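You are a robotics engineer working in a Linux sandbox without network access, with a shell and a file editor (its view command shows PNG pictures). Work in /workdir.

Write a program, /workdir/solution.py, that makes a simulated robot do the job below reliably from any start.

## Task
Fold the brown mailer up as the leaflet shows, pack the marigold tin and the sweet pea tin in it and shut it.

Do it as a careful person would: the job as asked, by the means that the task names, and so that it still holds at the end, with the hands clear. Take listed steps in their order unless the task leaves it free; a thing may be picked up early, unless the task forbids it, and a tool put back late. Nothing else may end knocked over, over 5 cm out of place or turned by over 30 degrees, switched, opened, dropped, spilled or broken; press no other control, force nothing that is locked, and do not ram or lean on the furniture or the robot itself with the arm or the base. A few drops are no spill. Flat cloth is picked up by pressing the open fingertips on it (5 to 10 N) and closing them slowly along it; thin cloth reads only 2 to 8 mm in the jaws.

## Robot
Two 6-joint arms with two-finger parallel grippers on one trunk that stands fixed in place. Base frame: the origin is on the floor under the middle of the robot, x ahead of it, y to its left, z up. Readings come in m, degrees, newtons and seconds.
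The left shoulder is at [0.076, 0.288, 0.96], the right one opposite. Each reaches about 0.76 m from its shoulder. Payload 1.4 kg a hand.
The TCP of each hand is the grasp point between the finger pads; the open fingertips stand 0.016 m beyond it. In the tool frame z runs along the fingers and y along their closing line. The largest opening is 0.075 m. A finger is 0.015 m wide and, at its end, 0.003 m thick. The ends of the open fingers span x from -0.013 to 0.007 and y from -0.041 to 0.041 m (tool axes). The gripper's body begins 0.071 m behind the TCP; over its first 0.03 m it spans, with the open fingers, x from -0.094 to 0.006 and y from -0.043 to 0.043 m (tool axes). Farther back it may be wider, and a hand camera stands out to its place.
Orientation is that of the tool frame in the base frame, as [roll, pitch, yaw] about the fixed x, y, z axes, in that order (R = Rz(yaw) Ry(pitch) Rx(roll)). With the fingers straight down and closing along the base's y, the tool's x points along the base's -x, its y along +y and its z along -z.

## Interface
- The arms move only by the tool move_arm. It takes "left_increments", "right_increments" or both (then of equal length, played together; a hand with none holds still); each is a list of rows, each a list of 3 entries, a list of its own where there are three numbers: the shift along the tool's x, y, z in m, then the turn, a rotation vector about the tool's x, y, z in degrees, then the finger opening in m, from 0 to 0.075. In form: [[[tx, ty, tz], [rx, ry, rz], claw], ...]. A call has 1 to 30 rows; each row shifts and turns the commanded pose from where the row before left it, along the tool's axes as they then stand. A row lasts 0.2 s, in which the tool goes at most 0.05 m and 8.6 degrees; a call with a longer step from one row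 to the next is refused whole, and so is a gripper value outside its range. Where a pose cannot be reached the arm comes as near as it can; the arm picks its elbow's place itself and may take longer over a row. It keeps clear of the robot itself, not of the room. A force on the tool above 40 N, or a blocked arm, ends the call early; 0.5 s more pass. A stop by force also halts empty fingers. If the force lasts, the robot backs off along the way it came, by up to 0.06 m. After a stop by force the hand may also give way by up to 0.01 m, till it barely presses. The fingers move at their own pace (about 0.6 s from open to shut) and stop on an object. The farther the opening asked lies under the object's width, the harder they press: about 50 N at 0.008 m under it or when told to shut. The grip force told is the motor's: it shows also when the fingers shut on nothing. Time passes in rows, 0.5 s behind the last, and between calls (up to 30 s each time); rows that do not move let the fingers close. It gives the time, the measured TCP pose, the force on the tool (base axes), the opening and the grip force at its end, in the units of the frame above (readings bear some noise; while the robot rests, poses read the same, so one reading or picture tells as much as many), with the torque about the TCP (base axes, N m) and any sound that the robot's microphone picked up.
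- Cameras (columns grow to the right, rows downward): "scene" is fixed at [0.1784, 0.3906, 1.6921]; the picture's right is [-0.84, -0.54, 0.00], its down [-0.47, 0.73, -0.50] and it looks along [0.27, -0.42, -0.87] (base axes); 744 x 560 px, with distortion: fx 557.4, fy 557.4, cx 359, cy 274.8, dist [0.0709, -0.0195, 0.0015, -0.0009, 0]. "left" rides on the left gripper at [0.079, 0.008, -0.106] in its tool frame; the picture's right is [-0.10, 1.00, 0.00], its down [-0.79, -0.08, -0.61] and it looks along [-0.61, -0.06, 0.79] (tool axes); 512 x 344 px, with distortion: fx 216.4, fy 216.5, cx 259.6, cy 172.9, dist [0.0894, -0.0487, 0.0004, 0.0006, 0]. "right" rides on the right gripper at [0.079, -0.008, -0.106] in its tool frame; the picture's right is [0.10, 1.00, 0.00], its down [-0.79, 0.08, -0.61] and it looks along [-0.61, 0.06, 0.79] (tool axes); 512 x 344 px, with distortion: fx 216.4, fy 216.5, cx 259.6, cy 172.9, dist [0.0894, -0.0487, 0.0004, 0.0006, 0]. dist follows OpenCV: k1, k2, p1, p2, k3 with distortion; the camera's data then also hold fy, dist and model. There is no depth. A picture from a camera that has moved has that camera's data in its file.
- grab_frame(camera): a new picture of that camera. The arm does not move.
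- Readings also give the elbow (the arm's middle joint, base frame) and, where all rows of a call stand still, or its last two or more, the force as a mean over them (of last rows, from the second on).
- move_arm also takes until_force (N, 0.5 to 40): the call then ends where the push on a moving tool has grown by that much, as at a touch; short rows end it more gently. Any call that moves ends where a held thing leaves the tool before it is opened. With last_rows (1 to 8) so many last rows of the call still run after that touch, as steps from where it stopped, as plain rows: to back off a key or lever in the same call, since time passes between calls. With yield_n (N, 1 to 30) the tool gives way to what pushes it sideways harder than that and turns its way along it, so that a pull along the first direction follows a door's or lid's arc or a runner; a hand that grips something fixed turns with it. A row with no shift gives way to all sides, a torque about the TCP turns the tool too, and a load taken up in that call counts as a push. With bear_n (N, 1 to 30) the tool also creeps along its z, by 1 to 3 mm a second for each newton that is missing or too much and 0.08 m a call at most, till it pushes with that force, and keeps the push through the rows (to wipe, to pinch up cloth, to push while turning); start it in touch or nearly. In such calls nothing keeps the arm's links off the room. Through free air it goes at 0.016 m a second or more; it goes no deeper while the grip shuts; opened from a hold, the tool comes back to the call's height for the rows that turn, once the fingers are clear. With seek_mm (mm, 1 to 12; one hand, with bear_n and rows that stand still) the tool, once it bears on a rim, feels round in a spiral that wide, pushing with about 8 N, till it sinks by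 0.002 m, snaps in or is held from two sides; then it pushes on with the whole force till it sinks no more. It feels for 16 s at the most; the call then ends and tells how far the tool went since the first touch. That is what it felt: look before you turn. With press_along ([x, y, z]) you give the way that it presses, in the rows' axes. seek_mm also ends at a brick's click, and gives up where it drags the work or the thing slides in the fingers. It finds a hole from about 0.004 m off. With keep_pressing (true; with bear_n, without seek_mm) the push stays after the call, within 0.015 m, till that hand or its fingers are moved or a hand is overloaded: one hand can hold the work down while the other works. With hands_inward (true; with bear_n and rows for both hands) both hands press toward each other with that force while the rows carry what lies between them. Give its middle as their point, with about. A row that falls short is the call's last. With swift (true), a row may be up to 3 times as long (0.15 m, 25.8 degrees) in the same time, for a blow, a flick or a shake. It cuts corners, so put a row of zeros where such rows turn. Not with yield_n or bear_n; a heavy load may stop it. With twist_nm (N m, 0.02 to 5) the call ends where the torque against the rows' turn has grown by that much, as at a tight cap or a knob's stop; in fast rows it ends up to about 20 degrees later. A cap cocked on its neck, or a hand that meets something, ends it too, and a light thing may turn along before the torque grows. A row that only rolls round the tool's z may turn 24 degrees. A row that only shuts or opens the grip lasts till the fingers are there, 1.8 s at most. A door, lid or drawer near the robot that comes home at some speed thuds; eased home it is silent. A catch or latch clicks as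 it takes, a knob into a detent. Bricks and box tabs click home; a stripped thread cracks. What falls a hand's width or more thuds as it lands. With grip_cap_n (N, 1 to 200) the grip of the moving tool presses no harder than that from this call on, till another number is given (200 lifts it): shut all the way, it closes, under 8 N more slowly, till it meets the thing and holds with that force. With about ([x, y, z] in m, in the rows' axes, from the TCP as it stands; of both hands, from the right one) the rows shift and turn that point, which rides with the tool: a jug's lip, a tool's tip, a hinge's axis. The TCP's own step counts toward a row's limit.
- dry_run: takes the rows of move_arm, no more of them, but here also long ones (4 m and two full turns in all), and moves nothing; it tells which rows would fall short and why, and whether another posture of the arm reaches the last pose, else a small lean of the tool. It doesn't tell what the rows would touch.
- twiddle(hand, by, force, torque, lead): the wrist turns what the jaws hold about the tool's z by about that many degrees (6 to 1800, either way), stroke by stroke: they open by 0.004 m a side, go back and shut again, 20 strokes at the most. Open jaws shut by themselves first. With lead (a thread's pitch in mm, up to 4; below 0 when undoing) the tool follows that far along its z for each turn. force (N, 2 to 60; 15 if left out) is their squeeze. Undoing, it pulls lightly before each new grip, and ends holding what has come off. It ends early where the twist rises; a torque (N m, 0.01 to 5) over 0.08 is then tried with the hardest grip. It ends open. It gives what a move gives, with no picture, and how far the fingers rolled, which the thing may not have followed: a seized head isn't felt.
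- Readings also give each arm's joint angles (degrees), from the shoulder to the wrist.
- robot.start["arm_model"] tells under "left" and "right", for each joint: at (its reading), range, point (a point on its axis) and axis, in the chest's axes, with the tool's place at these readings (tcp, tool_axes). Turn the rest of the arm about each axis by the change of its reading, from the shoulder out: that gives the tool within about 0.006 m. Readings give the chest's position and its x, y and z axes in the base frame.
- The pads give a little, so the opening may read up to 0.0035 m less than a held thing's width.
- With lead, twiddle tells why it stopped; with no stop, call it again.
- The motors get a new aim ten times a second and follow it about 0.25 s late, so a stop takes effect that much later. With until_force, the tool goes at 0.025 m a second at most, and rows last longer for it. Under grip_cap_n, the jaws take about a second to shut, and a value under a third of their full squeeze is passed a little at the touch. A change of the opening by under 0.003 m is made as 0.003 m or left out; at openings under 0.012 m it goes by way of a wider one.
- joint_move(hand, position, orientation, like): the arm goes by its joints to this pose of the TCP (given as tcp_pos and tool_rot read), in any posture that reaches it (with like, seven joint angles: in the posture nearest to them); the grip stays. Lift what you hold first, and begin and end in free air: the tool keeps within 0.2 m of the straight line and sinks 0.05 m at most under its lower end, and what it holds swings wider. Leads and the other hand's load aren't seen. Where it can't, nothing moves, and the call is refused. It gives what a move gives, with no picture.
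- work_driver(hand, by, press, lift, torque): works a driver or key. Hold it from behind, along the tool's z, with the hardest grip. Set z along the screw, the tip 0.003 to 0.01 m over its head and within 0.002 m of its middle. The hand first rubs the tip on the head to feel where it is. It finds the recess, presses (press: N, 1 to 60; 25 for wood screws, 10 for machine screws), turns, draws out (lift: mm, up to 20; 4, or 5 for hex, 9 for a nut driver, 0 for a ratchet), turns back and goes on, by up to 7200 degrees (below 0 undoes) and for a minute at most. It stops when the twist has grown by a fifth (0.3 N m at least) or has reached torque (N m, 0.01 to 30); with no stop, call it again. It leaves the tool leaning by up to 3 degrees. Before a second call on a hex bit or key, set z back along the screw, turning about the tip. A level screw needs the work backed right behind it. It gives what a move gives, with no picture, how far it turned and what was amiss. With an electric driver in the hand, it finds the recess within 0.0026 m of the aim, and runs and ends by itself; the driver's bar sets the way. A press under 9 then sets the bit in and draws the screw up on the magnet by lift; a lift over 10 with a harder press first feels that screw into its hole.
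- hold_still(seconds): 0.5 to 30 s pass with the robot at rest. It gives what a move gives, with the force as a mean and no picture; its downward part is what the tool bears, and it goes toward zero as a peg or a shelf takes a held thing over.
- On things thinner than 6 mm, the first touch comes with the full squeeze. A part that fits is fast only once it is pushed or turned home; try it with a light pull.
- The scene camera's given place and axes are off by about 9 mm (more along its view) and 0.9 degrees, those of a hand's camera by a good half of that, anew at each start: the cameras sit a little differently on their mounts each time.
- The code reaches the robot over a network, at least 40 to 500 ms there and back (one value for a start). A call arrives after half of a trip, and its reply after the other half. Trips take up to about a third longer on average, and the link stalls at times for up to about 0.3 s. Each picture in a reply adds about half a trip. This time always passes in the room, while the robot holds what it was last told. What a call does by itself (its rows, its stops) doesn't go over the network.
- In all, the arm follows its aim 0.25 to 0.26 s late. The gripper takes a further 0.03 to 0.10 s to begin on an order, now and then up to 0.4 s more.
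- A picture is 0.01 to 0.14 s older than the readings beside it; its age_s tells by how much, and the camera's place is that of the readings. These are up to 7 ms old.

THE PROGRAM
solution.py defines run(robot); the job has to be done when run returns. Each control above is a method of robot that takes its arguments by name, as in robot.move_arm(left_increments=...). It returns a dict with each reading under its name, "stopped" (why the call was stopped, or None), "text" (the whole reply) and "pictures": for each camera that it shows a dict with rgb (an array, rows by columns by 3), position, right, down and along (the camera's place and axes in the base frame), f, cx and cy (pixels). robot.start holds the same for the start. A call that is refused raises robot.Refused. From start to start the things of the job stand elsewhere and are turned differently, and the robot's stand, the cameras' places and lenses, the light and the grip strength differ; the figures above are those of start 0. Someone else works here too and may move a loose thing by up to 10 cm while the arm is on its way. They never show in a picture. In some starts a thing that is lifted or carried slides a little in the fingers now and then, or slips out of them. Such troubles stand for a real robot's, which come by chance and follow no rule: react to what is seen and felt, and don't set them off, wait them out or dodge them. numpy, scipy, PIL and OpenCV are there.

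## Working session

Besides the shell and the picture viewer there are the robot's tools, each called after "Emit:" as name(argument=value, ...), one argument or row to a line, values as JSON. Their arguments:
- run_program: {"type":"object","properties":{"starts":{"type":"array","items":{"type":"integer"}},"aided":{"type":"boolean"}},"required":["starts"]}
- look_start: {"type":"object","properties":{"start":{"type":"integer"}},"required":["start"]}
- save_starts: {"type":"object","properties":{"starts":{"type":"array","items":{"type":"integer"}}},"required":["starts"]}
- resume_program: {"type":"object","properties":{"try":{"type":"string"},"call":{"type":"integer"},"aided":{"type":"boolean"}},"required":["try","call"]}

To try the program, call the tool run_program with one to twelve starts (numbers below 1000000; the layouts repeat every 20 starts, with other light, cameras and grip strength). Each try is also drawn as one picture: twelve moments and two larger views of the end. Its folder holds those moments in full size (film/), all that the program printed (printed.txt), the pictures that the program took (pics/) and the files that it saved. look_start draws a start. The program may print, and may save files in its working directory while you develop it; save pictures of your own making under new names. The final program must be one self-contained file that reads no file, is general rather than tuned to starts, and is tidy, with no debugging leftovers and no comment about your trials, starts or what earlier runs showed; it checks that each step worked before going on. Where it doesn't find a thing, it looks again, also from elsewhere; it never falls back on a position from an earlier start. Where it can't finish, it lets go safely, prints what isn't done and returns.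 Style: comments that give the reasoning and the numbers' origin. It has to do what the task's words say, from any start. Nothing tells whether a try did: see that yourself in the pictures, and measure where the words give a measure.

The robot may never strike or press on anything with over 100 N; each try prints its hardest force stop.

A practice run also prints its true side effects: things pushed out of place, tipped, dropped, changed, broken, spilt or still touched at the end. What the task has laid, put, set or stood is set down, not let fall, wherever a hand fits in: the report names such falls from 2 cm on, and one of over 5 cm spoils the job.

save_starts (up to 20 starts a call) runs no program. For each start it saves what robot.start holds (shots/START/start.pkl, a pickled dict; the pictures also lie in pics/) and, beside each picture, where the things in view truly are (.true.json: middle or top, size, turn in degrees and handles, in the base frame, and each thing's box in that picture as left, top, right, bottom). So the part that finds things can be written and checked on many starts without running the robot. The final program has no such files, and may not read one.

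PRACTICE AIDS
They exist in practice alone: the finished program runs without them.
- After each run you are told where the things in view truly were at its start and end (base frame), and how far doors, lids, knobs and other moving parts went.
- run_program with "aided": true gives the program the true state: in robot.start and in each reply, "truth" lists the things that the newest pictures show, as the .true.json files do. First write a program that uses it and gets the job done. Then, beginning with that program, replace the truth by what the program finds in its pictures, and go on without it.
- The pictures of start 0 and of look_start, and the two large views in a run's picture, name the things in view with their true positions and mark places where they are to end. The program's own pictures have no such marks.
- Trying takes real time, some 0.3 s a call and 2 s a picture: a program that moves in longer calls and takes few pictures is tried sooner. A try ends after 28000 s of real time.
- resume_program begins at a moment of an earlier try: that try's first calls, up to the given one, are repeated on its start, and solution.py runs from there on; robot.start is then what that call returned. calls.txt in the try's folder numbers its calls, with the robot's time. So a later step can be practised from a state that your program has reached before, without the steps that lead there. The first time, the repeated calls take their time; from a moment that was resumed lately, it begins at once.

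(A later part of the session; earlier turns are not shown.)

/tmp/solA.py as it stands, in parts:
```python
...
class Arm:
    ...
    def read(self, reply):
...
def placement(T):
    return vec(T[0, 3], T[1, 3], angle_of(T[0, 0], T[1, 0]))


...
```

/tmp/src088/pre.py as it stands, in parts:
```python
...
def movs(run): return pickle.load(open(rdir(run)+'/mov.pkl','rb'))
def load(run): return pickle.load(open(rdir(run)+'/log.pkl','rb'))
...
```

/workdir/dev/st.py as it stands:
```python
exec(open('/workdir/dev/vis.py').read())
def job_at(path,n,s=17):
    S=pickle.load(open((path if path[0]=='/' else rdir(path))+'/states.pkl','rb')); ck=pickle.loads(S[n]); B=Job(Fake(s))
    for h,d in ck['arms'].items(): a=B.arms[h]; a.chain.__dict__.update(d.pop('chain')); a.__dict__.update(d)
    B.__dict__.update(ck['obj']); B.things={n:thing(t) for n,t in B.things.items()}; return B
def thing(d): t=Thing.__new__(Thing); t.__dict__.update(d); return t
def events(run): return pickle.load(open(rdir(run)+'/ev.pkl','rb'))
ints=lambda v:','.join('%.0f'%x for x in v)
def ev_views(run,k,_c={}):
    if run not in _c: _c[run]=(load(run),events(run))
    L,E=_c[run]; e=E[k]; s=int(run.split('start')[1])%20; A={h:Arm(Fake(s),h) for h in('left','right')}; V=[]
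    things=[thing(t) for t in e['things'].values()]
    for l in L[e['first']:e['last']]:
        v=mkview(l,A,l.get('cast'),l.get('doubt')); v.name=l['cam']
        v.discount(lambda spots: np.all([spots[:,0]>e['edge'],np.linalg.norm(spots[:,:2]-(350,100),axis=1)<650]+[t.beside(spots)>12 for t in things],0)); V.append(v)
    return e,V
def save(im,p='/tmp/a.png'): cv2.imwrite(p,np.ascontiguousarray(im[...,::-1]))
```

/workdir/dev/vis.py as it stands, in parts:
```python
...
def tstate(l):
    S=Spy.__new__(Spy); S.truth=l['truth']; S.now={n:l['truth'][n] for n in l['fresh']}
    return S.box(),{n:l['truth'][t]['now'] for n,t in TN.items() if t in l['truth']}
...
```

```bash
cd /workdir; cat > /tmp/t2.py <<'E'
exec(open('/workdir/dev/st.py').read())
run='089_start62'; L=load(run); M=movs(run)
for m in M:
    if 861<m['n']<885:
        r=m['r']; print(m['n'],m['name'][:5],m['hand'],ints(np.array(r['right_tcp_pos'])*1e3),ints(r['right_tool_rot']),'F',ints(r['right_wrist_force']),'gap %.0f'%(r['right_opening']*1e3),r.get('heard',''))
ims=[]
for l in L:
    if 855<l['n']<885:
        box,A=tstate(l); print(l['n'],l['cam'],ints(placement(box)),l['truth']['brown mailer']['tilt'],ints(np.array(l['truth']['marigold tin']['centre'])*1e3)); ims.append(cv2.resize(l['pic']['rgb'],(480,330)))
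ims=(ims+ims)[:6]; save(np.vstack([np.hstack(ims[:3]),np.hstack(ims[3:])]))
E
python3 /tmp/t2.py
```

```text
862 move_ ['right'] 307,162,849 -178,30,-133 F -1,-1,0 gap 60 
863 move_ ['right'] 307,161,849 -178,30,-133 F -1,0,0 gap 60 
865 move_ ['right'] 403,-43,837 -178,27,-133 F -0,0,-1 gap 75 
867 move_ ['right'] 414,-41,799 -177,28,-133 F -1,-1,2 gap 75 
868 move_ ['right'] 414,-41,800 -177,28,-133 F 4,4,-2 gap 75 
869 move_ ['right'] 410,-43,799 -177,28,-133 F -0,-1,0 gap 75 
870 move_ ['right'] 410,-41,799 -178,27,-133 F -2,-2,2 gap 75 
871 move_ ['right'] 411,-42,800 -178,28,-133 F 2,1,-1 gap 75 
872 move_ ['right'] 413,-42,794 -177,28,-133 F -3,-3,5 gap 75 
873 move_ ['right'] 420,-33,798 -177,31,-133 F 0,-0,-1 gap 1 
874 move_ ['right'] 418,-34,796 -177,30,-133 F -0,-1,4 gap 1 
875 hold_ [] 419,-34,796 -177,30,-133 F -1,-0,4 gap 1 
876 hold_ [] 419,-34,796 -177,30,-133 F -1,-1,4 gap 1 
877 move_ ['right'] 417,-32,796 -178,30,-133 F 1,1,5 gap 75 
878 move_ ['right'] 404,-45,835 -178,26,-133 F 1,1,-1 gap 75 
879 move_ ['right'] 336,41,945 145,3,-179 F 0,0,-1 gap 75 
880 joint [] 338,42,945 144,4,-179 F 3,2,0 gap 75 
882 move_ ['right'] 306,-532,957 -178,0,161 F -0,1,1 gap 75 
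883 move_ ['left'] 306,-531,957 -178,0,161 F 0,0,-0 gap 75 
884 joint [] 306,-531,957 -178,0,161 F -1,1,-0 gap 75 
859 left 322,120,-75 0 412,-43,764
861 scene 322,120,-75 0 412,-43,764
864 right 322,120,-75 0 412,-43,764
866 right 459,96,-155 52 412,-43,764
881 right 563,-10,136 54 429,-64,764
```

View /tmp/a.png

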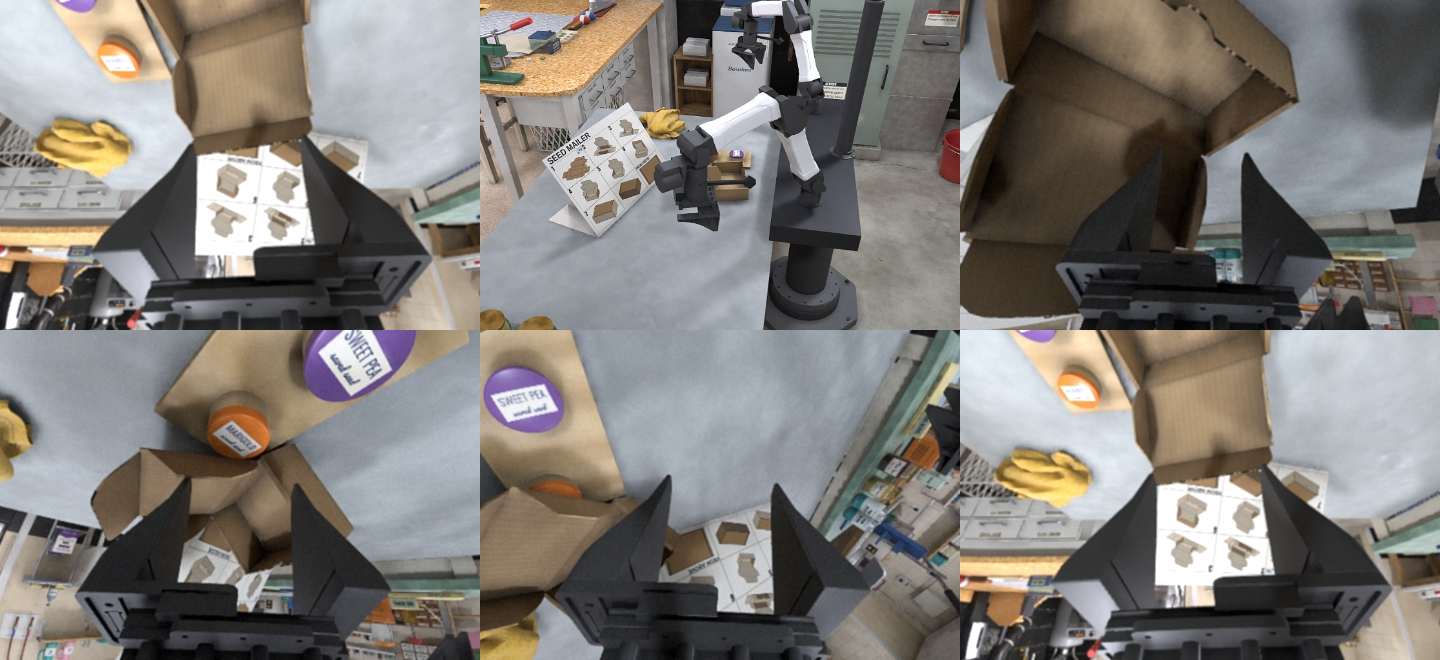

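```bash
cd /workdir; wc -l src/*.py; ls runs | tail -14; cat runs/089_start63/story.txt | cut -c1-200 | tail -50
```

```text
   103 src/a_geom.py
    85 src/a_hand.py
   317 src/b_arm.py
   113 src/c_model.py
    77 src/d_cam.py
   179 src/d_fit.py
    50 src/e_flat.py
    60 src/e_state.py
    86 src/e_things.py
   210 src/f_plan.py
   356 src/g_strokes.py
   160 src/h_bench.py
    94 src/i_steps.py
    98 src/l_watch.py
   170 src/l_xsurvey.py
   159 src/m_mover.py
   184 src/n_job.py
   143 src/o_run.py
    16 src/pre.py
    13 src/t1.py
    19 src/t2.py
    43 src/x_dev.py
     2 src/y_ck.py
    95 src/z1.py
  2832 total
088_start56
088_start59
089_start60
089_start61
089_start62
089_start63
089_start68
089_start69
089_start71
089_start72
089_start74
089_start75
089_start78
089_start79

survey 78 391,164,-120 edge 258 l 883,246,16 mt 411,-234,0 spt 490,-184,0 b 449,-213,124 scene 4
78 plif ;l 0 ;1 0.95 li=11 |
103 prif ;l 18 ;3 0.94 ri=7 |
126 prif ;to 475,180,150 ;l 24 ;6 0.97 | slid80 ;to 475,180,150 ;l 0 ;9 0.97 | slid15 ;l 0 ;11 0.96 ri=15 |
191 pff ;l 0 ;13 0.97 f=13 |
216 ptf ;l 6 ;15 0.96 t=15 |
239 rbw ;r 10 ;18 0.86 b=89 l=-8 lbe=-36 rbe=-36 |
275 rfw ;to 475,90,-60 ;l 50 ;20 0.86 b=84 | ;l 0 ;aim 21 0.03/178 87 ;! the box is not where it was ['begin', 'begin', 'aim_at_box'] ;22 0.88 b=89 |
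305 rfw ;to 475,90,-60 ;r 50 ;24 0.87 | ;to 475,90,-60 ;l 30 ;26 0.91 b=85 | ;r 0 ;29 0.91 f=87 lfe=-34 rfe=-34 |
361 flbei ;l 5 ;32 0.89 lbe=86 |
385 flfei ;to 400,150,-105 ;l 0 ;34 0.89 | ;to 400,150,-105 ;l 0 ;36 0.85 | ;l 0 ;39 0.87 f=82 lfe=84 |
442 frbei ;r 5 ;42 0.88 b=68 rbe=82 |
466 frfei ;to 350,90,105 ;l 0 ;44 0.86 f=88 | ;to 350,90,105 ;l 0 ;46 0.86 | ;l 0 ;49 0.87 f=74 rfe=83 |
520 sbw ;to 375,0,-120 ;l 0 ;51 0.89 f=88 b=72 | ;l 44 ;53 0.85 b=90 |
550 rlf ;to 375,0,-120 ;r 30 ;55 0.88 | ;l 18 ;58 0.83 lo=46 lt=17 li=14 |
592 sfw ;l 24 ;60 0.84 b=86 lo=39 |
610 rlfi ;l 24 ;! the left arm stopped: stopped in row 5 (right hand): the force on the tool passed its limit at 40 N (the readi ['roll_flap', 'play', 'move'] ;63 0.86 lo=90 lt=73 li=105 lfe=89 lbe=89
635 plsh ;l 0 ;65 0.86 |
655 plsh ;l 0 ;67 0.87 |
675 rrf ;to 350,180,-75 ;l 0 ;69 0.85 | ;r 18 ;72 0.86 ro=46 rt=12 ri=19 |
717 rrfi ;to 375,120,-90 ;l 0 ;74 0.81 | ;r 18 ;[click, click] ;77 0.82 ro=90 rt=88 ri=92 rfe=90 rbe=89 |
766 flw ;to 400,60,90 ;l 0 ;79 0.85 | ;to 400,60,90 ;r 20 ;81 0.81 | ;r 80 ;84 0.65 l=-1 lt=53 li=60 lw=99 lfe=86 lbe=86 |
823 frw ;to 400,30,75 ;l 0~5 ;86 0.69 lo=42 | ;l 50~5 ;89 0.71 b=90 rw=97 | li+31
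866 bt ;r 40 ;92 0.72 l=-24 t=51 |
895 pmt ;r 0 ;tin 414,-241 ;tin -30,1 ;95 0.69 |
929 pspt ;r 27 ;tin 490,-188 ;aim 97 0.46/237 4 ;tin 47,6 ;98 0.68 |
963 ll ;r 40 ;100 0.74 l=2 lt=57 lw=96 |
977 ll ;r 40 ;102 0.75 |
989 ll ;to 400,-30,45 ;r 10 ;104 0.74 | ;r 20 ;106 0.74 |
1019 ll ;to 375,60,120 ;r 40 ;108 0.72 | ;l 20 ;110 0.83 |
1047 ll ;to 375,0,135 ;l 0 ;112 0.74 | ;l 20 ;114 0.72 lw=93 |
1074 ll ;to 375,60,150 ;l 0 ;116 0.68 | ;l 10 ;118 0.72 |
1103 ll ;to 375,0,165 ;l 0 ;120 0.76 | ;l 20 ;122 0.71 |
1130 ll ;to 375,60,-180 ;l 0 ;124 0.70 | ;l 20 ;126 0.73 | lo+45 li+62
STOP 8 attempts to lower the lid have failed
```

```bash
cd /workdir; cat src/h_bench.py
```

```text
class Grip:
    """A stroke as one arm plays it, with the grasp that was chosen."""

    def __init__(self, bench, arm, stroke, G):
        self.bench, self.arm, self.stroke = bench, arm, stroke
        self.chosen, self.G, self.pinching = G, G @ pose(-arm.extra * Z), False
        self.seen = None        # where the box is for this hand, once its own camera has told

    @property
    def box(self):
        return self.bench.box if self.seen is None else self.seen

    def poses(self, keys):
        return [self.box @ key.frame @ self.G for key in keys]

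    def forces(self, keys):
        return [self.box[:3, :3] @ key.force for key in keys]

    def stations(self, run):
        return zip(self.poses(self.stroke.runs[run]), self.forces(self.stroke.runs[run]))

    def come(self):
        first = self.stroke.keys[0]
        self.bench.travel(self.arm, self.poses([first])[0], 0 if self.pinching else first.gap)

    def play(self, run, gap=None, step=7, swing=5, **options):
        """Plays a run, given by its name or as keys."""
        keys = self.stroke.runs[run] if isinstance(run, str) else run
        gap = 0 if self.pinching else [key.gap for key in keys] if gap is None else gap
        self.arm.move(self.poses(keys), gap, self.forces(keys), step=step, swing=swing, **options)

    def pinch(self, run, force):
        """Shuts the jaws where a run ends. With a cap on their force they take about a second over it."""
        self.pinching = True
        self.play(self.stroke.runs[run][-1:], grip_cap_n=force)
        self.arm.read(self.arm.robot.hold_still(seconds=0.7))

    def take_hold(self):
        self.play("near", step=20, free=True)
        if "shut" in self.stroke.runs:
            self.pinch("shut", 20)
        else:
            self.play("press", step=3)

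    def let_go(self):
        self.pinching = False
        self.play(self.stroke.runs["away"][:1], grip_cap_n=200)
        self.play("away", step=10)

    def lag(self, key):
        """By how much the fingertips read as falling short of a key."""
        return (key.frame - inverse(self.box) @ self.arm.pose() @ inverse(self.G))[:3, 3]

    def insist(self, run, beyond):
        """Pushes on along the force, until the fingertips read as being so far beyond a run's last key."""
        key, more = self.stroke.runs[run][-1], 0
        for _ in range(4):
            lag = beyond + self.lag(key) @ unit(key.force)
            if lag < 1 or more > 14:
                break
            more = min(more + lag, 15)
            self.play([key.varied(more * unit(key.force))], step=4)


class Bench:
    """The two arms and what is known of the table; moves the hands about without knocking anything."""

    def __init__(self, robot):
        self.robot = robot
        self.arms = {hand: Arm(robot, hand) for hand in ("left", "right")}
        self.arms["left"].partner, self.arms["right"].partner = self.arms["right"], self.arms["left"]
        self.box, self.angles = None, {}
        self.guesses = []       # what else the folds may be, after a step and before it has been looked at
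        self.trail = []         # where else the box may be, after a slide or after it has been missed
        self.leeway = 0         # by how much plans may cut into their distance from the card
        self.things, self.edge = {}, 0      # whatever else stands on the table, and the x of its near edge

    def margin(self, boxes, card):
        """How far the card keeps from other things and from the robot, and its floor from the table's edge."""
        nearest = lambda points: (boxes[:, 0, :3] @ points.T).min(1, initial=1e3) + boxes[:, 0, 3]
        return np.min([room_among(self.things.values(), boxes, card), nearest(corners("floor")) - self.edge,
                       nearest(card[card[:, 2] > 50]) - 150, nearest(card.mean(0)[None]) - self.edge - 25], 0)

    def rest_pose(self, arm):
        side = -arm.chain.sense
        return pose(vec(300, 530 * side, TABLE + 215), turn(Z, 20 * side) @ jaws(Y))

    def room_for(self, arm, gap):
        """A function that tells how clear the arm and its load keep of everything, at the worst of some poses."""
        other = arm.partner.pose()[None], arm.partner.chain.balls(arm.partner.pose()[None])
        points = np.vstack([arm_points(other[0][0], arm.partner.gap, other[1][0])] +
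                           [apply(box, card_points({**self.angles, **guess}))
                            for guess in [{}, *self.guesses] for box in [self.box, *self.trail[:1]] if box is not None])

        def room(poses):
            load, balls = np.vstack([apply(T, arm.load) for T in poses]), arm.chain.balls(poses)
            return min(arm_room(self.things.values(), arm, poses, gap).min(), cdist(load, points).min(initial=99),
                       *(thing.distance(load).min(initial=99) for thing in self.things.values()), arms_apart((poses, balls), other),
                       *(min(hand_clearance(T, gap, points), apply(T, HAND_CORNERS)[:, 2].min() - TABLE,
                             wrist_clearance(own, points, TABLE)) for T, own in zip(poses, balls)))

        return room

    def exits(self, arm, q):
        """Postures near one, where a detour may begin or end: lifted by the joints, or drawn back along the fingers."""
        lifted = [q + vec(0, -a, b, c, 0, 0) for a in (0, 12, 24, 36) for b, c in ((0, 0), (-15, 15), (15, 0))]
        drawn_back = [arm.joints_for(arm.chain.forward(q + arm.offset) @ pose(-back * Z), q)[0] for back in (55, 100)]
        return np.clip(lifted + drawn_back, *(arm.chain.limits + [3, -3]).T)

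    def travel(self, arm, T, gap=None):
        """Through free air, straight by the joints or by the shortest detour over the table that keeps clear."""
        opening = arm.opening if gap is None else gap
        room, first, last = self.room_for(arm, arm.gap if len(arm.load) else opening), arm.aim, arm.posture(T)
        ends = np.array([arm.goal(), T])
        spare, rest = min(0, arm.slack(ends).min()) - 1, arm.posture(self.rest_pose(arm))
        ways = [[first, a, *via, b, last] for a, b, via in product(self.exits(arm, first), self.exits(arm, last), ([], [rest]))]
        ways.sort(key=lambda way: abs(np.diff(way, axis=0) * vec(1, 1, 1, 0.5, 0.5, 0.2)).sum())

        @cache
        def room_along(a, b):
            poses = np.array(arm.between(np.array(a), np.array(b)))
            return room(poses) if arm.slack(poses).min() > spare else -np.inf

        for need, way in product((min(20, room(ends) - 3), min(8, room(ends) - 6)), ways):
            legs = [(a, b) for a, b in zip(way, way[1:]) if abs(a - b).max() > 0.01]
            if all(room_along(tuple(a), tuple(b)) > need for a, b in legs):
                path = [P for a, b in legs for P in arm.between(a, b)] + [T]
                path, step = (self.lowered(arm, path, room), 18) if len(arm.load) else (path, 45)
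                arm.move(path, opening, step=step, swing=8, free=True)
                return arm.make_sure()
        raise NoWay(f"there is no free way for the {arm.hand} hand")

    def lowered(self, arm, path, room):
        """A load's path, let down to 2 cm over the table where that is free: should the load slip, it won't fall far."""
        def drop(T):
            if (abs(apply(inverse(self.box), T[:3, 3])[:2]) < corners("floor")[2, :2]).all():
                return 0
            free = lambda drop: arm.slack(raised(T, -drop)[None])[0] > 0 and room(raised(T, -drop)[None]) > 10
            return max(takewhile(free, np.arange(0, apply(T, arm.load)[:, 2].min() - TABLE - 20, 4)), default=0)

        path = [T for a, b in zip([arm.goal(), *path], path) for T in way_between(a, b, 12, 8)]
        return [*map(raised, path, -minimum_filter1d(np.array([drop(T) for T in path], float), 3)), path[-1]]

    def withdraw(self, arm):
        """Backs a hand out of whatever it was doing, along its fingers or else upward."""
        T, room = arm.pose(), self.room_for(arm, arm.gap)
        if room(T[None]) > 12 and not arm.push.any():
            return
        with suppress(Trouble):
            arm.move(T, min(arm.gap + 12 * (arm.gap > 0.8), 75), grip_cap_n=200)
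        ways = [nudge(T, np.r_[75 * unit(way), 0, 0, 0]) for way in (-T[:3, 2], Z - T[:3, 2], Z, Z + X - T[:3, 2])]
        for away in sorted(ways, key=lambda away: arm.slack(away[None])[0] < 0):
            with suppress(Trouble):
                return arm.move(away, step=8)

    def park(self, arm):
        if np.linalg.norm(difference(arm.goal(), self.rest_pose(arm))) > 5:
            self.travel(arm, self.rest_pose(arm))
```

```bash
cd /workdir; cat src/a_hand.py src/b_arm.py
```

```text
# The hand in the tool's frame, as blocks from corner to corner: body, motor with wrist, and camera on its stalk.
BLOCKS = np.array([[(-94, -43, -101), (7, 43, -71)], [(-80, -36, -205), (-8, 36, -101)],
                   [(0, -23, -122), (97, 23, -90)]], float)
HAND_CORNERS = np.array([corner for block in BLOCKS for corner in product(*block.T)] + [(0, 0, 16)])
# A finger flares out behind its tip: how far behind, how wide toward -x, and how thick.
FLARE = np.array([(0, 18, 33, 44, 57, 65), (6, 18, 32, 44, 65, 94), (2.3, 5, 9.5, 15, 25, 25)])
# Radii of balls round the wrist's motors and up the forearm to the elbow, where the robot keeps its arms well apart.
BALLS = vec(38, 38, 48, 55, 90, 118, 128)
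SPHERE = np.array([unit(p) for p in product((-1, 0, 1), repeat=3) if any(p)])
# The robot refuses moves that bring these balls (x, y, z, radius in the tool's frame) to its beam or its other wrist.
GUARD = np.array([(x, side * y, z, radius) for side in (-1, 1) for x, y, z, radius in (
    (-2, 35, 2, 20), (-34, 33, -46, 34), (-82, 50, -63, 23), (-7, 45, -53, 27), (85, 0, -124, 28), (-37, 0, -182, 40))], float)
BEAM_POINTS = np.array(list(product(np.linspace(-90, 165, 8), np.linspace(-450, 450, 22), (815, 885))))
FINGER = 2.3    # thickness of a fingertip
NOTCH = 3.2     # the jaws take no smaller step than 3 mm
WEDGE = 55      # the lowest tilt at which the hand's body still clears the table


def off_beam(points):
    """How far points are from the robot's beam, from the feet of the arms on it, and from the space over its middle."""
    x, y, z = points[..., 0], abs(points[..., 1]), points[..., 2]
    out = np.stack([x - 155, y - 420, abs(z - 828) - 27], -1)
    beam = np.linalg.norm(np.maximum(out, 0), axis=-1) + np.minimum(out.max(-1), 0)
    return np.min([beam, np.hypot(x - 76, y - 288) - 35, np.hypot(x, y) - 90], 0)


def guard_at(poses):
    return GUARD[:, :3] @ poses[:, :3, :3].transpose(0, 2, 1) + poses[:, None, :3, 3]


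def arms_apart(one, other):
    """How far the guarded hand of each arm keeps from the other's wrist; an arm is given as poses and their balls."""
    return min((np.linalg.norm(guard_at(poses)[:, :, None] - balls[:, 2], axis=-1) - GUARD[:, 3:]).min() - 52
               for (poses, _), (_, balls) in ((one, other), (other, one)))


def jaws(out, tilt=0, lean=0, spin=0):
    """Tool axes for fingers that close along `out`, leant across that line and then tilted toward `out`."""
    upright = np.c_[np.cross(out, -Z), out, -Z] @ turn(Z, spin)
    return turn(np.cross(Z, out), tilt) @ turn(out, -lean) @ upright


def hand_clearance(T, gap, points):
    """About how far the points stay from the hand. Fingertips are placed more surely, and get 6 mm for free."""
    local = (points - T[:3, 3]) @ T[:3, :3]
    local = local[abs(local[:, 1]) < 80]
    blocks = np.maximum(BLOCKS[:, :1] - local, local - BLOCKS[:, 1:]).max(2)
    x, y, back = local[:, 0], abs(local[:, 1]) - gap / 2, 16 - local[:, 2]
    wide, thick = (np.interp(back, FLARE[0], part) for part in FLARE[1:])
    fingers = np.max([-back, back - 87, x - 7, 0.75 * (-x - wide), -y, 0.9 * (y - thick)], 0)
    fingers = np.where(fingers > 0, fingers + np.interp(back, (20, 60), (6, 0)), fingers - 3)
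    return min(blocks.min(initial=37), fingers.min(initial=37))


def wrist_clearance(balls, points, table):
    """How far the points and the table stay from wrist and forearm."""
    nearest = np.linalg.norm(points[:, None] - balls, axis=2).min(0, initial=200)
    return (np.minimum(nearest, balls[:, 2] - table) - BALLS).min()


def block_points(count):
    return [np.array(list(product(*np.linspace(low, high, count).T))) for low, high in BLOCKS]


@cache
def hand_points(gap, count=5):
    """Points all over the hand, `count` along each edge of its blocks."""
    return np.vstack(block_points(count) + [(x, side * (gap / 2 + thick), 16 - back) for side in (-1, 1)
                                            for back, wide, thick in FLARE.T
                                            for x in np.linspace(7, -wide, 2 + int(wide * count / 75))])


def arm_points(T, gap, balls):
    return np.vstack([apply(T, hand_points(gap))] + [middle + radius * SPHERE for middle, radius in zip(balls, BALLS)])


def hand_parts(gap):
    """The hand as convex parts, each given by points on it: body, motor, fingers and, last, the camera."""
    body, motor, camera = block_points(5)
    flare = np.vstack([FLARE.T, FLARE.T[-1] + 22 * X])
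    fingers = [np.array([(x, side * (gap / 2 + y), 17 - back) for back, wide, thick in flare[k:k + 2]
                         for x in (8, -wide - 2) for y in (-1.5, thick + 2)]) for side in (-1, 1) for k in range(6)]
    return [body * [1, 1.1, 1], motor, *fingers, camera]


JOINTS = [0, 1, 3, 4, 5, 6]     # the third of the seven readings is a dummy without range


class Chain:
    """An arm's kinematics, from the model that the robot hands over."""

    def __init__(self, start, hand):
        model = start["arm_model"][hand]
        chest = pose(1000 * np.array(start["chest position"]), np.array(start["chest axes"]).T)
        self.home = np.array(model["at"])[JOINTS]
        self.limits = np.array(model["range"])[JOINTS] + [4, -4]      # the robot stops some degrees short
        self.points = apply(chest, 1000 * np.array(model["point"])[JOINTS])
        self.axes = np.array([unit(chest[:3, :3] @ a) for a in np.array(model["axis"])[JOINTS]])
        axes = Rotation.from_matrix(chest[:3, :3] @ np.array(model["tool_axes"]).T).as_matrix()
        self.tool = pose(apply(chest, 1000 * np.array(model["tcp"])), axes)
        T, points, axes = self.links(vec(0, 0, 0, 0, 90, 0))      # the arm stretched straight up
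        self.upright = np.array(points)
        self.sense = axes[0][2]         # the left arm counts its first, fifth and sixth joint the other way round
        self.wrist = apply(inverse(T), vec(*self.upright[5, :2], self.upright[4, 2]))

    def links(self, q):
        """The tool's pose, and a point and the direction of each joint's axis."""
        R, p, points, axes = np.eye(3), np.zeros(3), [], []
        for point, axis, angle in zip(self.points, self.axes, np.moveaxis(q - self.home, -1, 0)):
            points.append(R @ point + p)
            axes.append(R @ axis)
            R = R @ turn(axis, angle)
            p = points[-1] - R @ point
        return pose(p, R) @ self.tool, points, axes

    def forward(self, q):
        return self.links(q)[0]

    def jacobian(self, q):
        """The tool's pose, and its shift (mm) and turn (degrees) per degree of each joint."""
        T, points, axes = self.links(q)
        return T, np.vstack([np.radians(np.cross(axes, T[:3, 3] - points)).T, np.transpose(axes)])

    def rough(self, poses):
        """Joint angles for many poses at once, in closed form, and how many degrees the elbow is from straight."""
        foot, shoulder, elbow, forearm, wrist = self.upright[:5]
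        R = poses[..., :3, :3]
        x, y, z = np.moveaxis(poses[..., :3, 3] + R @ self.wrist - vec(*foot[:2], shoulder[2]), -1, 0)
        heading = angle_of(x, y)
        across = R[..., 1, :] * cos(heading)[..., None] - R[..., 0, :] * sin(heading)[..., None]
        pitch = angle_of(R[..., 2, 2], R[..., 0, 2] * cos(heading) + R[..., 1, 2] * sin(heading)) % 360
        out = np.hypot(x, y) - (shoulder - foot)[0] - (wrist - forearm)[2] * sin(pitch)
        up = z - (wrist - forearm)[2] * cos(pitch)
        a, b = np.linalg.norm(elbow - shoulder), np.linalg.norm(forearm - elbow)
        stretch = (out ** 2 + up ** 2 - a * a - b * b) / (2 * a * b)
        bend = np.degrees(np.arccos(np.clip(stretch, -1, 1)))
        q2 = angle_of(up, out) - angle_of(a + b * cos(bend), b * sin(bend))
        q3 = bend - angle_of((forearm - elbow)[2], (forearm - elbow)[0])
        side, roll = -np.degrees(np.arcsin(np.clip(across[..., 2], -1, 1))), angle_of(across[..., 1], across[..., 0])
        q = np.stack([self.sense * heading, q2, q3, pitch - q2 - q3, 90 + self.sense * side, self.sense * roll], -1)
        return q, bend - 100 * np.maximum(stretch - 1, 0)

    def balls(self, poses):
        """Middles of the balls round wrist and forearm. The wrist's motors stand out in the arm's plane, not the hand's."""
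        wrist = poses[..., :3, 3] + poses[..., :3, :3] @ self.wrist
        ahead = (wrist - self.upright[0]) * [1, 1, 0]
        ahead /= np.linalg.norm(ahead, axis=-1, keepdims=True)
        pitch = angle_of(poses[..., 2, 2], (poses[..., :3, 2] * ahead).sum(-1))[..., None]
        along, outward = sin(pitch) * ahead + cos(pitch) * Z, sin(pitch) * Z - cos(pitch) * ahead
        foot, shoulder, top = self.upright[:3]
        lift = self.rough(poses)[0][..., 1:2]
        elbow = vec(*foot[:2], shoulder[2]) + (shoulder - foot)[0] * ahead + (top - shoulder)[2] * (sin(lift) * ahead + cos(lift) * Z)
        forearm = np.linspace(wrist - 74 * along, elbow, 5)
        return np.stack([wrist + 45 * outward, wrist + 78 * outward, *forearm], -2)

    def guard_room(self, q):
        """For each posture, how far the hand is from where the robot would refuse to take it."""
        T, joints, _ = self.links(q)
        balls, upper_arm = guard_at(T), np.linspace(joints[1], joints[2], 10)[:, :, None]
        hand = np.minimum(off_beam(balls), np.linalg.norm(balls - upper_arm, axis=-1).min(0) - 42) - GUARD[:, 3]
        return np.minimum(hand.min(1), off_beam(joints[3]) - 55)

    def torques(self, q, force):
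        """For each posture, the N m that the joints need for a force at the fingertips."""
        T, joints, axes = self.links(q)
        tips = T[:, :3, 3] + 16 * T[:, :3, 2]
        return np.stack([(np.cross(axis, tips - joint) * force).sum(1) for joint, axis in zip(joints, axes)], 1) / 1000

    def solve(self, goal, q, limits=(-360, 360)):
        """Joint angles for a pose, and by how much they miss it (a degree counts as 3 mm)."""
        weight = vec(1, 1, 1, 3, 3, 3)
        for _ in range(50):
            T, J = self.jacobian(q)
            miss = difference(T, goal) * weight
            if np.linalg.norm(miss) < 0.02:
                break
            J = J * weight[:, None]
            step = np.linalg.solve(J.T @ J + 0.005 * np.eye(6), J.T @ miss)
            q = np.clip(q + step * min(1, 20 / abs(step).max()), *limits)
        return q, np.linalg.norm(miss)


def halt_in(reply):
    """Why a move has ended early, if it has."""
    return reply["stopped"] or next((text for key, text in reply.items() if "out of reach" in key), None)


class Arm:
    """One arm, moved by where its fingers truly are.

    Each joint is a spring behind a dead band of friction. So the command leads every joint by that
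    dead band in the way it has to go, and further by the wind-up that a wanted push takes.
    """

    STIFFNESS = np.radians(vec(80, 80, 80, 10, 10, 10))     # N m per degree: read torque over lag

    def __init__(self, robot, hand):
        self.robot, self.hand = robot, hand
        self.chain = Chain(robot.start, hand)
        self.offset = np.zeros(6)       # true joint angles less the read ones
        self.clicks, self.partner, self.refused, self.sent = 0, None, [], []
        self.read(robot.start)
        self.take_command(self.told)
        self.unsure = True
        self.lead = {way: way * vec(0.2, 0.7, 0.5, 0.3, 0.35, 0.4) for way in (-1, 1)}
        self.opening = 75.0
        self.extra = 0.0
        self.load = np.zeros((0, 3))    # points of a carried thing, in the tool's frame
        self.mount = self.given_mount = inverse(self.told) @ camera_pose(robot.start["pictures"][hand])

    def read(self, reply):
        get = lambda name: np.array(reply[f"{self.hand}_{name}"], float)
        told = pose(1000 * get("tcp_pos"), Rotation.from_euler("xyz", get("tool_rot"), degrees=True).as_matrix())
        self.q = self.chain.solve(told, get("joint angles")[JOINTS])[0]      # finer than the joints' readings
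        self.told = told
        self.clicks += str(reply.get("heard")).count("click")
        if any(key.startswith(self.hand) and "out of reach" in key for key in reply):
            self.refused = self.refused[-2:] + [self.q]
        self.force, self.torque = get("wrist_force"), get("torque")
        self.gap, self.grip = 1000 * float(get("opening")), float(get("grasp_force"))

    def pose(self):
        return self.chain.forward(self.q + self.offset)

    def goal(self):
        return self.chain.forward(self.aim + self.offset)

    def joints_for(self, T, near):
        q, miss = self.chain.solve(T, near + self.offset, self.chain.limits.T + self.offset)
        return q - self.offset, miss

    def slack(self, poses, force=0 * Z):
        """Degrees that the tightest joint has to spare at each pose. Nearness to the robot's beam counts alike,
        and so does nearness to a posture that the robot has refused."""
        q, bend = self.chain.rough(poses)
        q, force = q - self.offset, np.broadcast_to(force, (len(q), 3))
        slack = np.minimum(np.minimum(q - self.chain.limits[:, 0], self.chain.limits[:, 1] - q).min(1), (bend - 20) / 2)
        # It is the command that is guarded, and for a push that is wound up by as much as 6 mm to the newton.
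        rear = (poses[:, 0, :3] @ GUARD[:, :3].T).min(1) + poses[:, 0, 3]
        near = (slack > -10) & (rear < 260 + 6 * np.linalg.norm(force, axis=1))
        wound_up = [q[near] + self.chain.torques(q[near], force[near]) / self.STIFFNESS] if force.any() else []
        slack[near] = np.min([slack[near]] + [(self.chain.guard_room(each) - 5) / 2 for each in [q[near], *wound_up]], 0)
        return np.min([slack] + [abs(q - refused).max(1) - 6 for refused in self.refused], 0)

    def parts(self, with_camera):
        """The arm as convex parts, as they hide things in a picture."""
        T, joints, _ = self.chain.links(self.q + self.offset)
        spine = np.vstack([np.linspace(a, b, 8) for a, b in zip(joints[:4], joints[1:5])])
        links = [np.vstack([a + 52 * SPHERE, b + 52 * SPHERE]) for a, b in zip(spine, spine[1:])]
        return links + [apply(T, part) for part in hand_parts(self.gap)[:None if with_camera else -1]]

    def balls_in(self, frame, T):
        return apply(inverse(frame), self.chain.balls(frame @ T))

    def command_for(self, q, push):
        lead = np.where(self.way > 0, self.lead[1], self.lead[-1]) * abs(self.way)
        J = self.chain.jacobian(q)[1]
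        torque = np.degrees(J[:3].T) @ push[:3] / 1000 + J[3:].T @ push[3:]
        return self.chain.forward(q + lead + torque / self.STIFFNESS)

    def orders_to(self, T, gap, force, step, swing):
        """The (command, opening) pairs that lead to a pose where the fingertips exert a force."""
        orders, last = [], self.goal()
        push = np.r_[force, np.cross(16 * T[:3, 2], force) / 1000]
        count = max(pieces(last, T, step + 0.05, swing + 0.05), int(np.linalg.norm(push - self.push) / 3))
        for k in range(1, count + 1):
            q, miss = self.joints_for(nudge(last, difference(last, T) * k / count), self.aim)
            if miss > 2:
                raise Trouble(f"the {self.hand} arm cannot reach its place")
            self.way = np.where(abs(q - self.aim) > 0.03, np.sign(q - self.aim), self.way)
            self.aim = q
            between = float(self.opening + (gap - self.opening) * k / count)
            orders.append((self.command_for(q, self.push + (push - self.push) * k / count), between))
        self.opening, self.push = float(gap), push
        return orders

    def move(self, path, opening=None, force=(0, 0, 0), step=30, swing=7, free=False, **options):
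        """Follows poses in rows of at most `step` and `swing`; `opening` and `force` may be given per pose."""
        path, before = [path] if isinstance(path, np.ndarray) else path, self.q
        openings = np.broadcast_to(self.opening if opening is None else opening, len(path))
        stations = zip(path, openings, np.broadcast_to(force, (len(path), 3)))
        self.send([order for station in stations for order in self.orders_to(*station, step, swing)], options, min(45, 1.3 * step))
        if free:
            self.learn(before)

    def move_together(self, stations):
        """Moves this arm and the other in step; each station gives a (pose, force) for either."""
        arms = self, self.partner
        pairs = [[arm.command for arm in arms]]
        for station in stations:
            ways = [(last, arm.orders_to(T, arm.opening, force, 45, 8)[-1][0]) for arm, last, (T, force) in zip(arms, pairs[-1], station)]
            count = max(pieces(*way, 20, 5) for way in ways)
            pairs += [[nudge(a, difference(a, b) * k / count) for a, b in ways] for k in range(1, count + 1)]
        for k in range(1, len(pairs), 30):
            rows = {f"{arm.hand}_increments": arm.rows_for([(T, arm.opening) for T in commands])
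                    for arm, commands in zip(arms, zip(*pairs[k:k + 30]))}
            reply = self.robot.move_arm(**rows)
            for arm in arms:
                arm.read(reply)
            if halt_in(reply):
                for arm in arms:
                    arm.take_command(arm.left_at(reply))
                    arm.unsure = True
                raise Trouble(f"the arms stopped: {halt_in(reply)}")

    def rows_for(self, orders):
        self.sent, self.command = [self.command] + [T for T, _ in orders], orders[-1][0]
        steps = [(inverse(before) @ T, gap) for before, (T, gap) in zip(self.sent, orders)]
        return [[(step[:3, 3] / 1000).tolist(), to_rotvec(step[:3, :3]).tolist(), gap / 1000] for step, gap in steps]

    def left_at(self, reply):
        """The command after a halt. A stop sets it to the measured pose; a row out of reach leaves it short of that row's end."""
        short = re.search(r"row (\d+).*short by ([\d.]+) m", halt_in(reply))
        if reply["stopped"] or not short:
            return self.told
        end = self.sent[int(short[1])]
        back = difference(end, self.sent[int(short[1]) - 1])
        return nudge(end, back * min(1, 1000 * float(short[2]) / (np.linalg.norm(back[:3]) + 0.1)))

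    def posture(self, T):
        q, miss = self.joints_for(T, self.chain.rough(T)[0] - self.offset)
        if miss > 1:
            raise Trouble(f"the {self.hand} arm cannot reach its place")
        return q

    def between(self, first, last):
        """Poses along a move by the joints, which stay within their ranges on the way."""
        count = int(abs(last - first).max() / 4) + 1
        return [self.chain.forward(self.offset + q) for q in np.linspace(first, last, count + 1)[1:]]

    def travel(self, T, opening=None):
        self.move(self.between(self.aim, self.posture(T)), opening, step=45, swing=8, free=True)

    def send(self, orders, options, step=45):
        """Plays (command, opening) pairs as rows, within the 50 mm and 8.6 degrees that a row may have."""
        for _ in range(len(orders) // 10 + 5):
            orders = [(T, gap) for a, (b, gap) in zip([self.command] + [T for T, _ in orders], orders)
                      for T in way_between(a, b, step, 8)]
            reply = self.robot.move_arm(**{f"{self.hand}_increments": self.rows_for(orders[:30])}, **options)
            self.read(reply)
            halt = halt_in(reply)
            # Card that gives way between the fingers is reported as a lost thing; that is no reason to stop.
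            lost = not len(self.load) and re.search(r"row (\d+).*left the tool", halt or "")
            if reply["stopped"]:
                self.partner.recover(reply)
            if halt:
                self.command, self.unsure = self.left_at(reply), True
                if not lost:
                    break
            orders = orders[int(lost[1]) - 1 if lost else 30:]
            if not orders:
                return
        self.take_command(self.command)
        raise Trouble(f"the {self.hand} arm stopped: {halt}")

    def recover(self, reply):
        """A stop of the other arm also sets this one's command to where it is, which ends a push; so push anew."""
        self.read(reply)
        wanted, self.command, self.unsure = self.command, self.told, True
        if self.push.any():
            self.send([(wanted, self.opening)], {}, 15)
        else:
            self.take_command(self.told)

    def take_command(self, T):
        self.command, self.aim = T, self.chain.solve(T, self.q)[0]
        self.way, self.push = np.zeros(6), np.zeros(6)

    def make_sure(self):
        """A stop leaves the command only roughly known; a move by the joints, in free air, sets it exactly."""
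        if self.unsure:
            T = self.chain.forward(self.aim)
            angles = Rotation.from_matrix(T[:3, :3]).as_euler("xyz", degrees=True)
            self.read(self.robot.joint_move(hand=self.hand, position=(T[:3, 3] / 1000).tolist(),
                                            orientation=angles.tolist(), like=np.insert(self.aim, 2, 0).tolist()))
            self.take_command(T)
            self.unsure = False

    def learn(self, before):
        """After a move through free air, what a joint trails its command by is its dead band."""
        lag = self.chain.solve(self.command, self.q)[0] - self.q
        for k in np.nonzero((self.q - before) * self.way > 0.1)[0]:
            self.adapt(k, 0.6 * (lag[k] - self.lead[int(self.way[k])][k]))

    def adapt(self, joint, change):
        """Friction and sag account for 1.2 degrees at most; more would mean that the hand has met something."""
        lead = self.lead[int(self.way[joint])]
        lead[joint] = np.clip(lead[joint] + change, -1.2, 1.2)

    def settle(self, tolerance=0.8):
        """In free air, leads the joints that are still off the rest of their way."""
        for _ in range(4):
            miss = difference(self.pose(), self.goal())
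            if np.linalg.norm(miss[:3]) < tolerance and np.linalg.norm(miss[3:]) < tolerance / 2:
                return
            off = self.aim - self.q
            self.way = np.where(abs(off) > 0.04, np.sign(off), 0)
            self.send([(self.command_for(self.aim, self.push), self.opening)], {})
            for k in np.nonzero(self.way)[0]:
                self.adapt(k, 0.8 * (self.aim[k] - self.q[k]))
```

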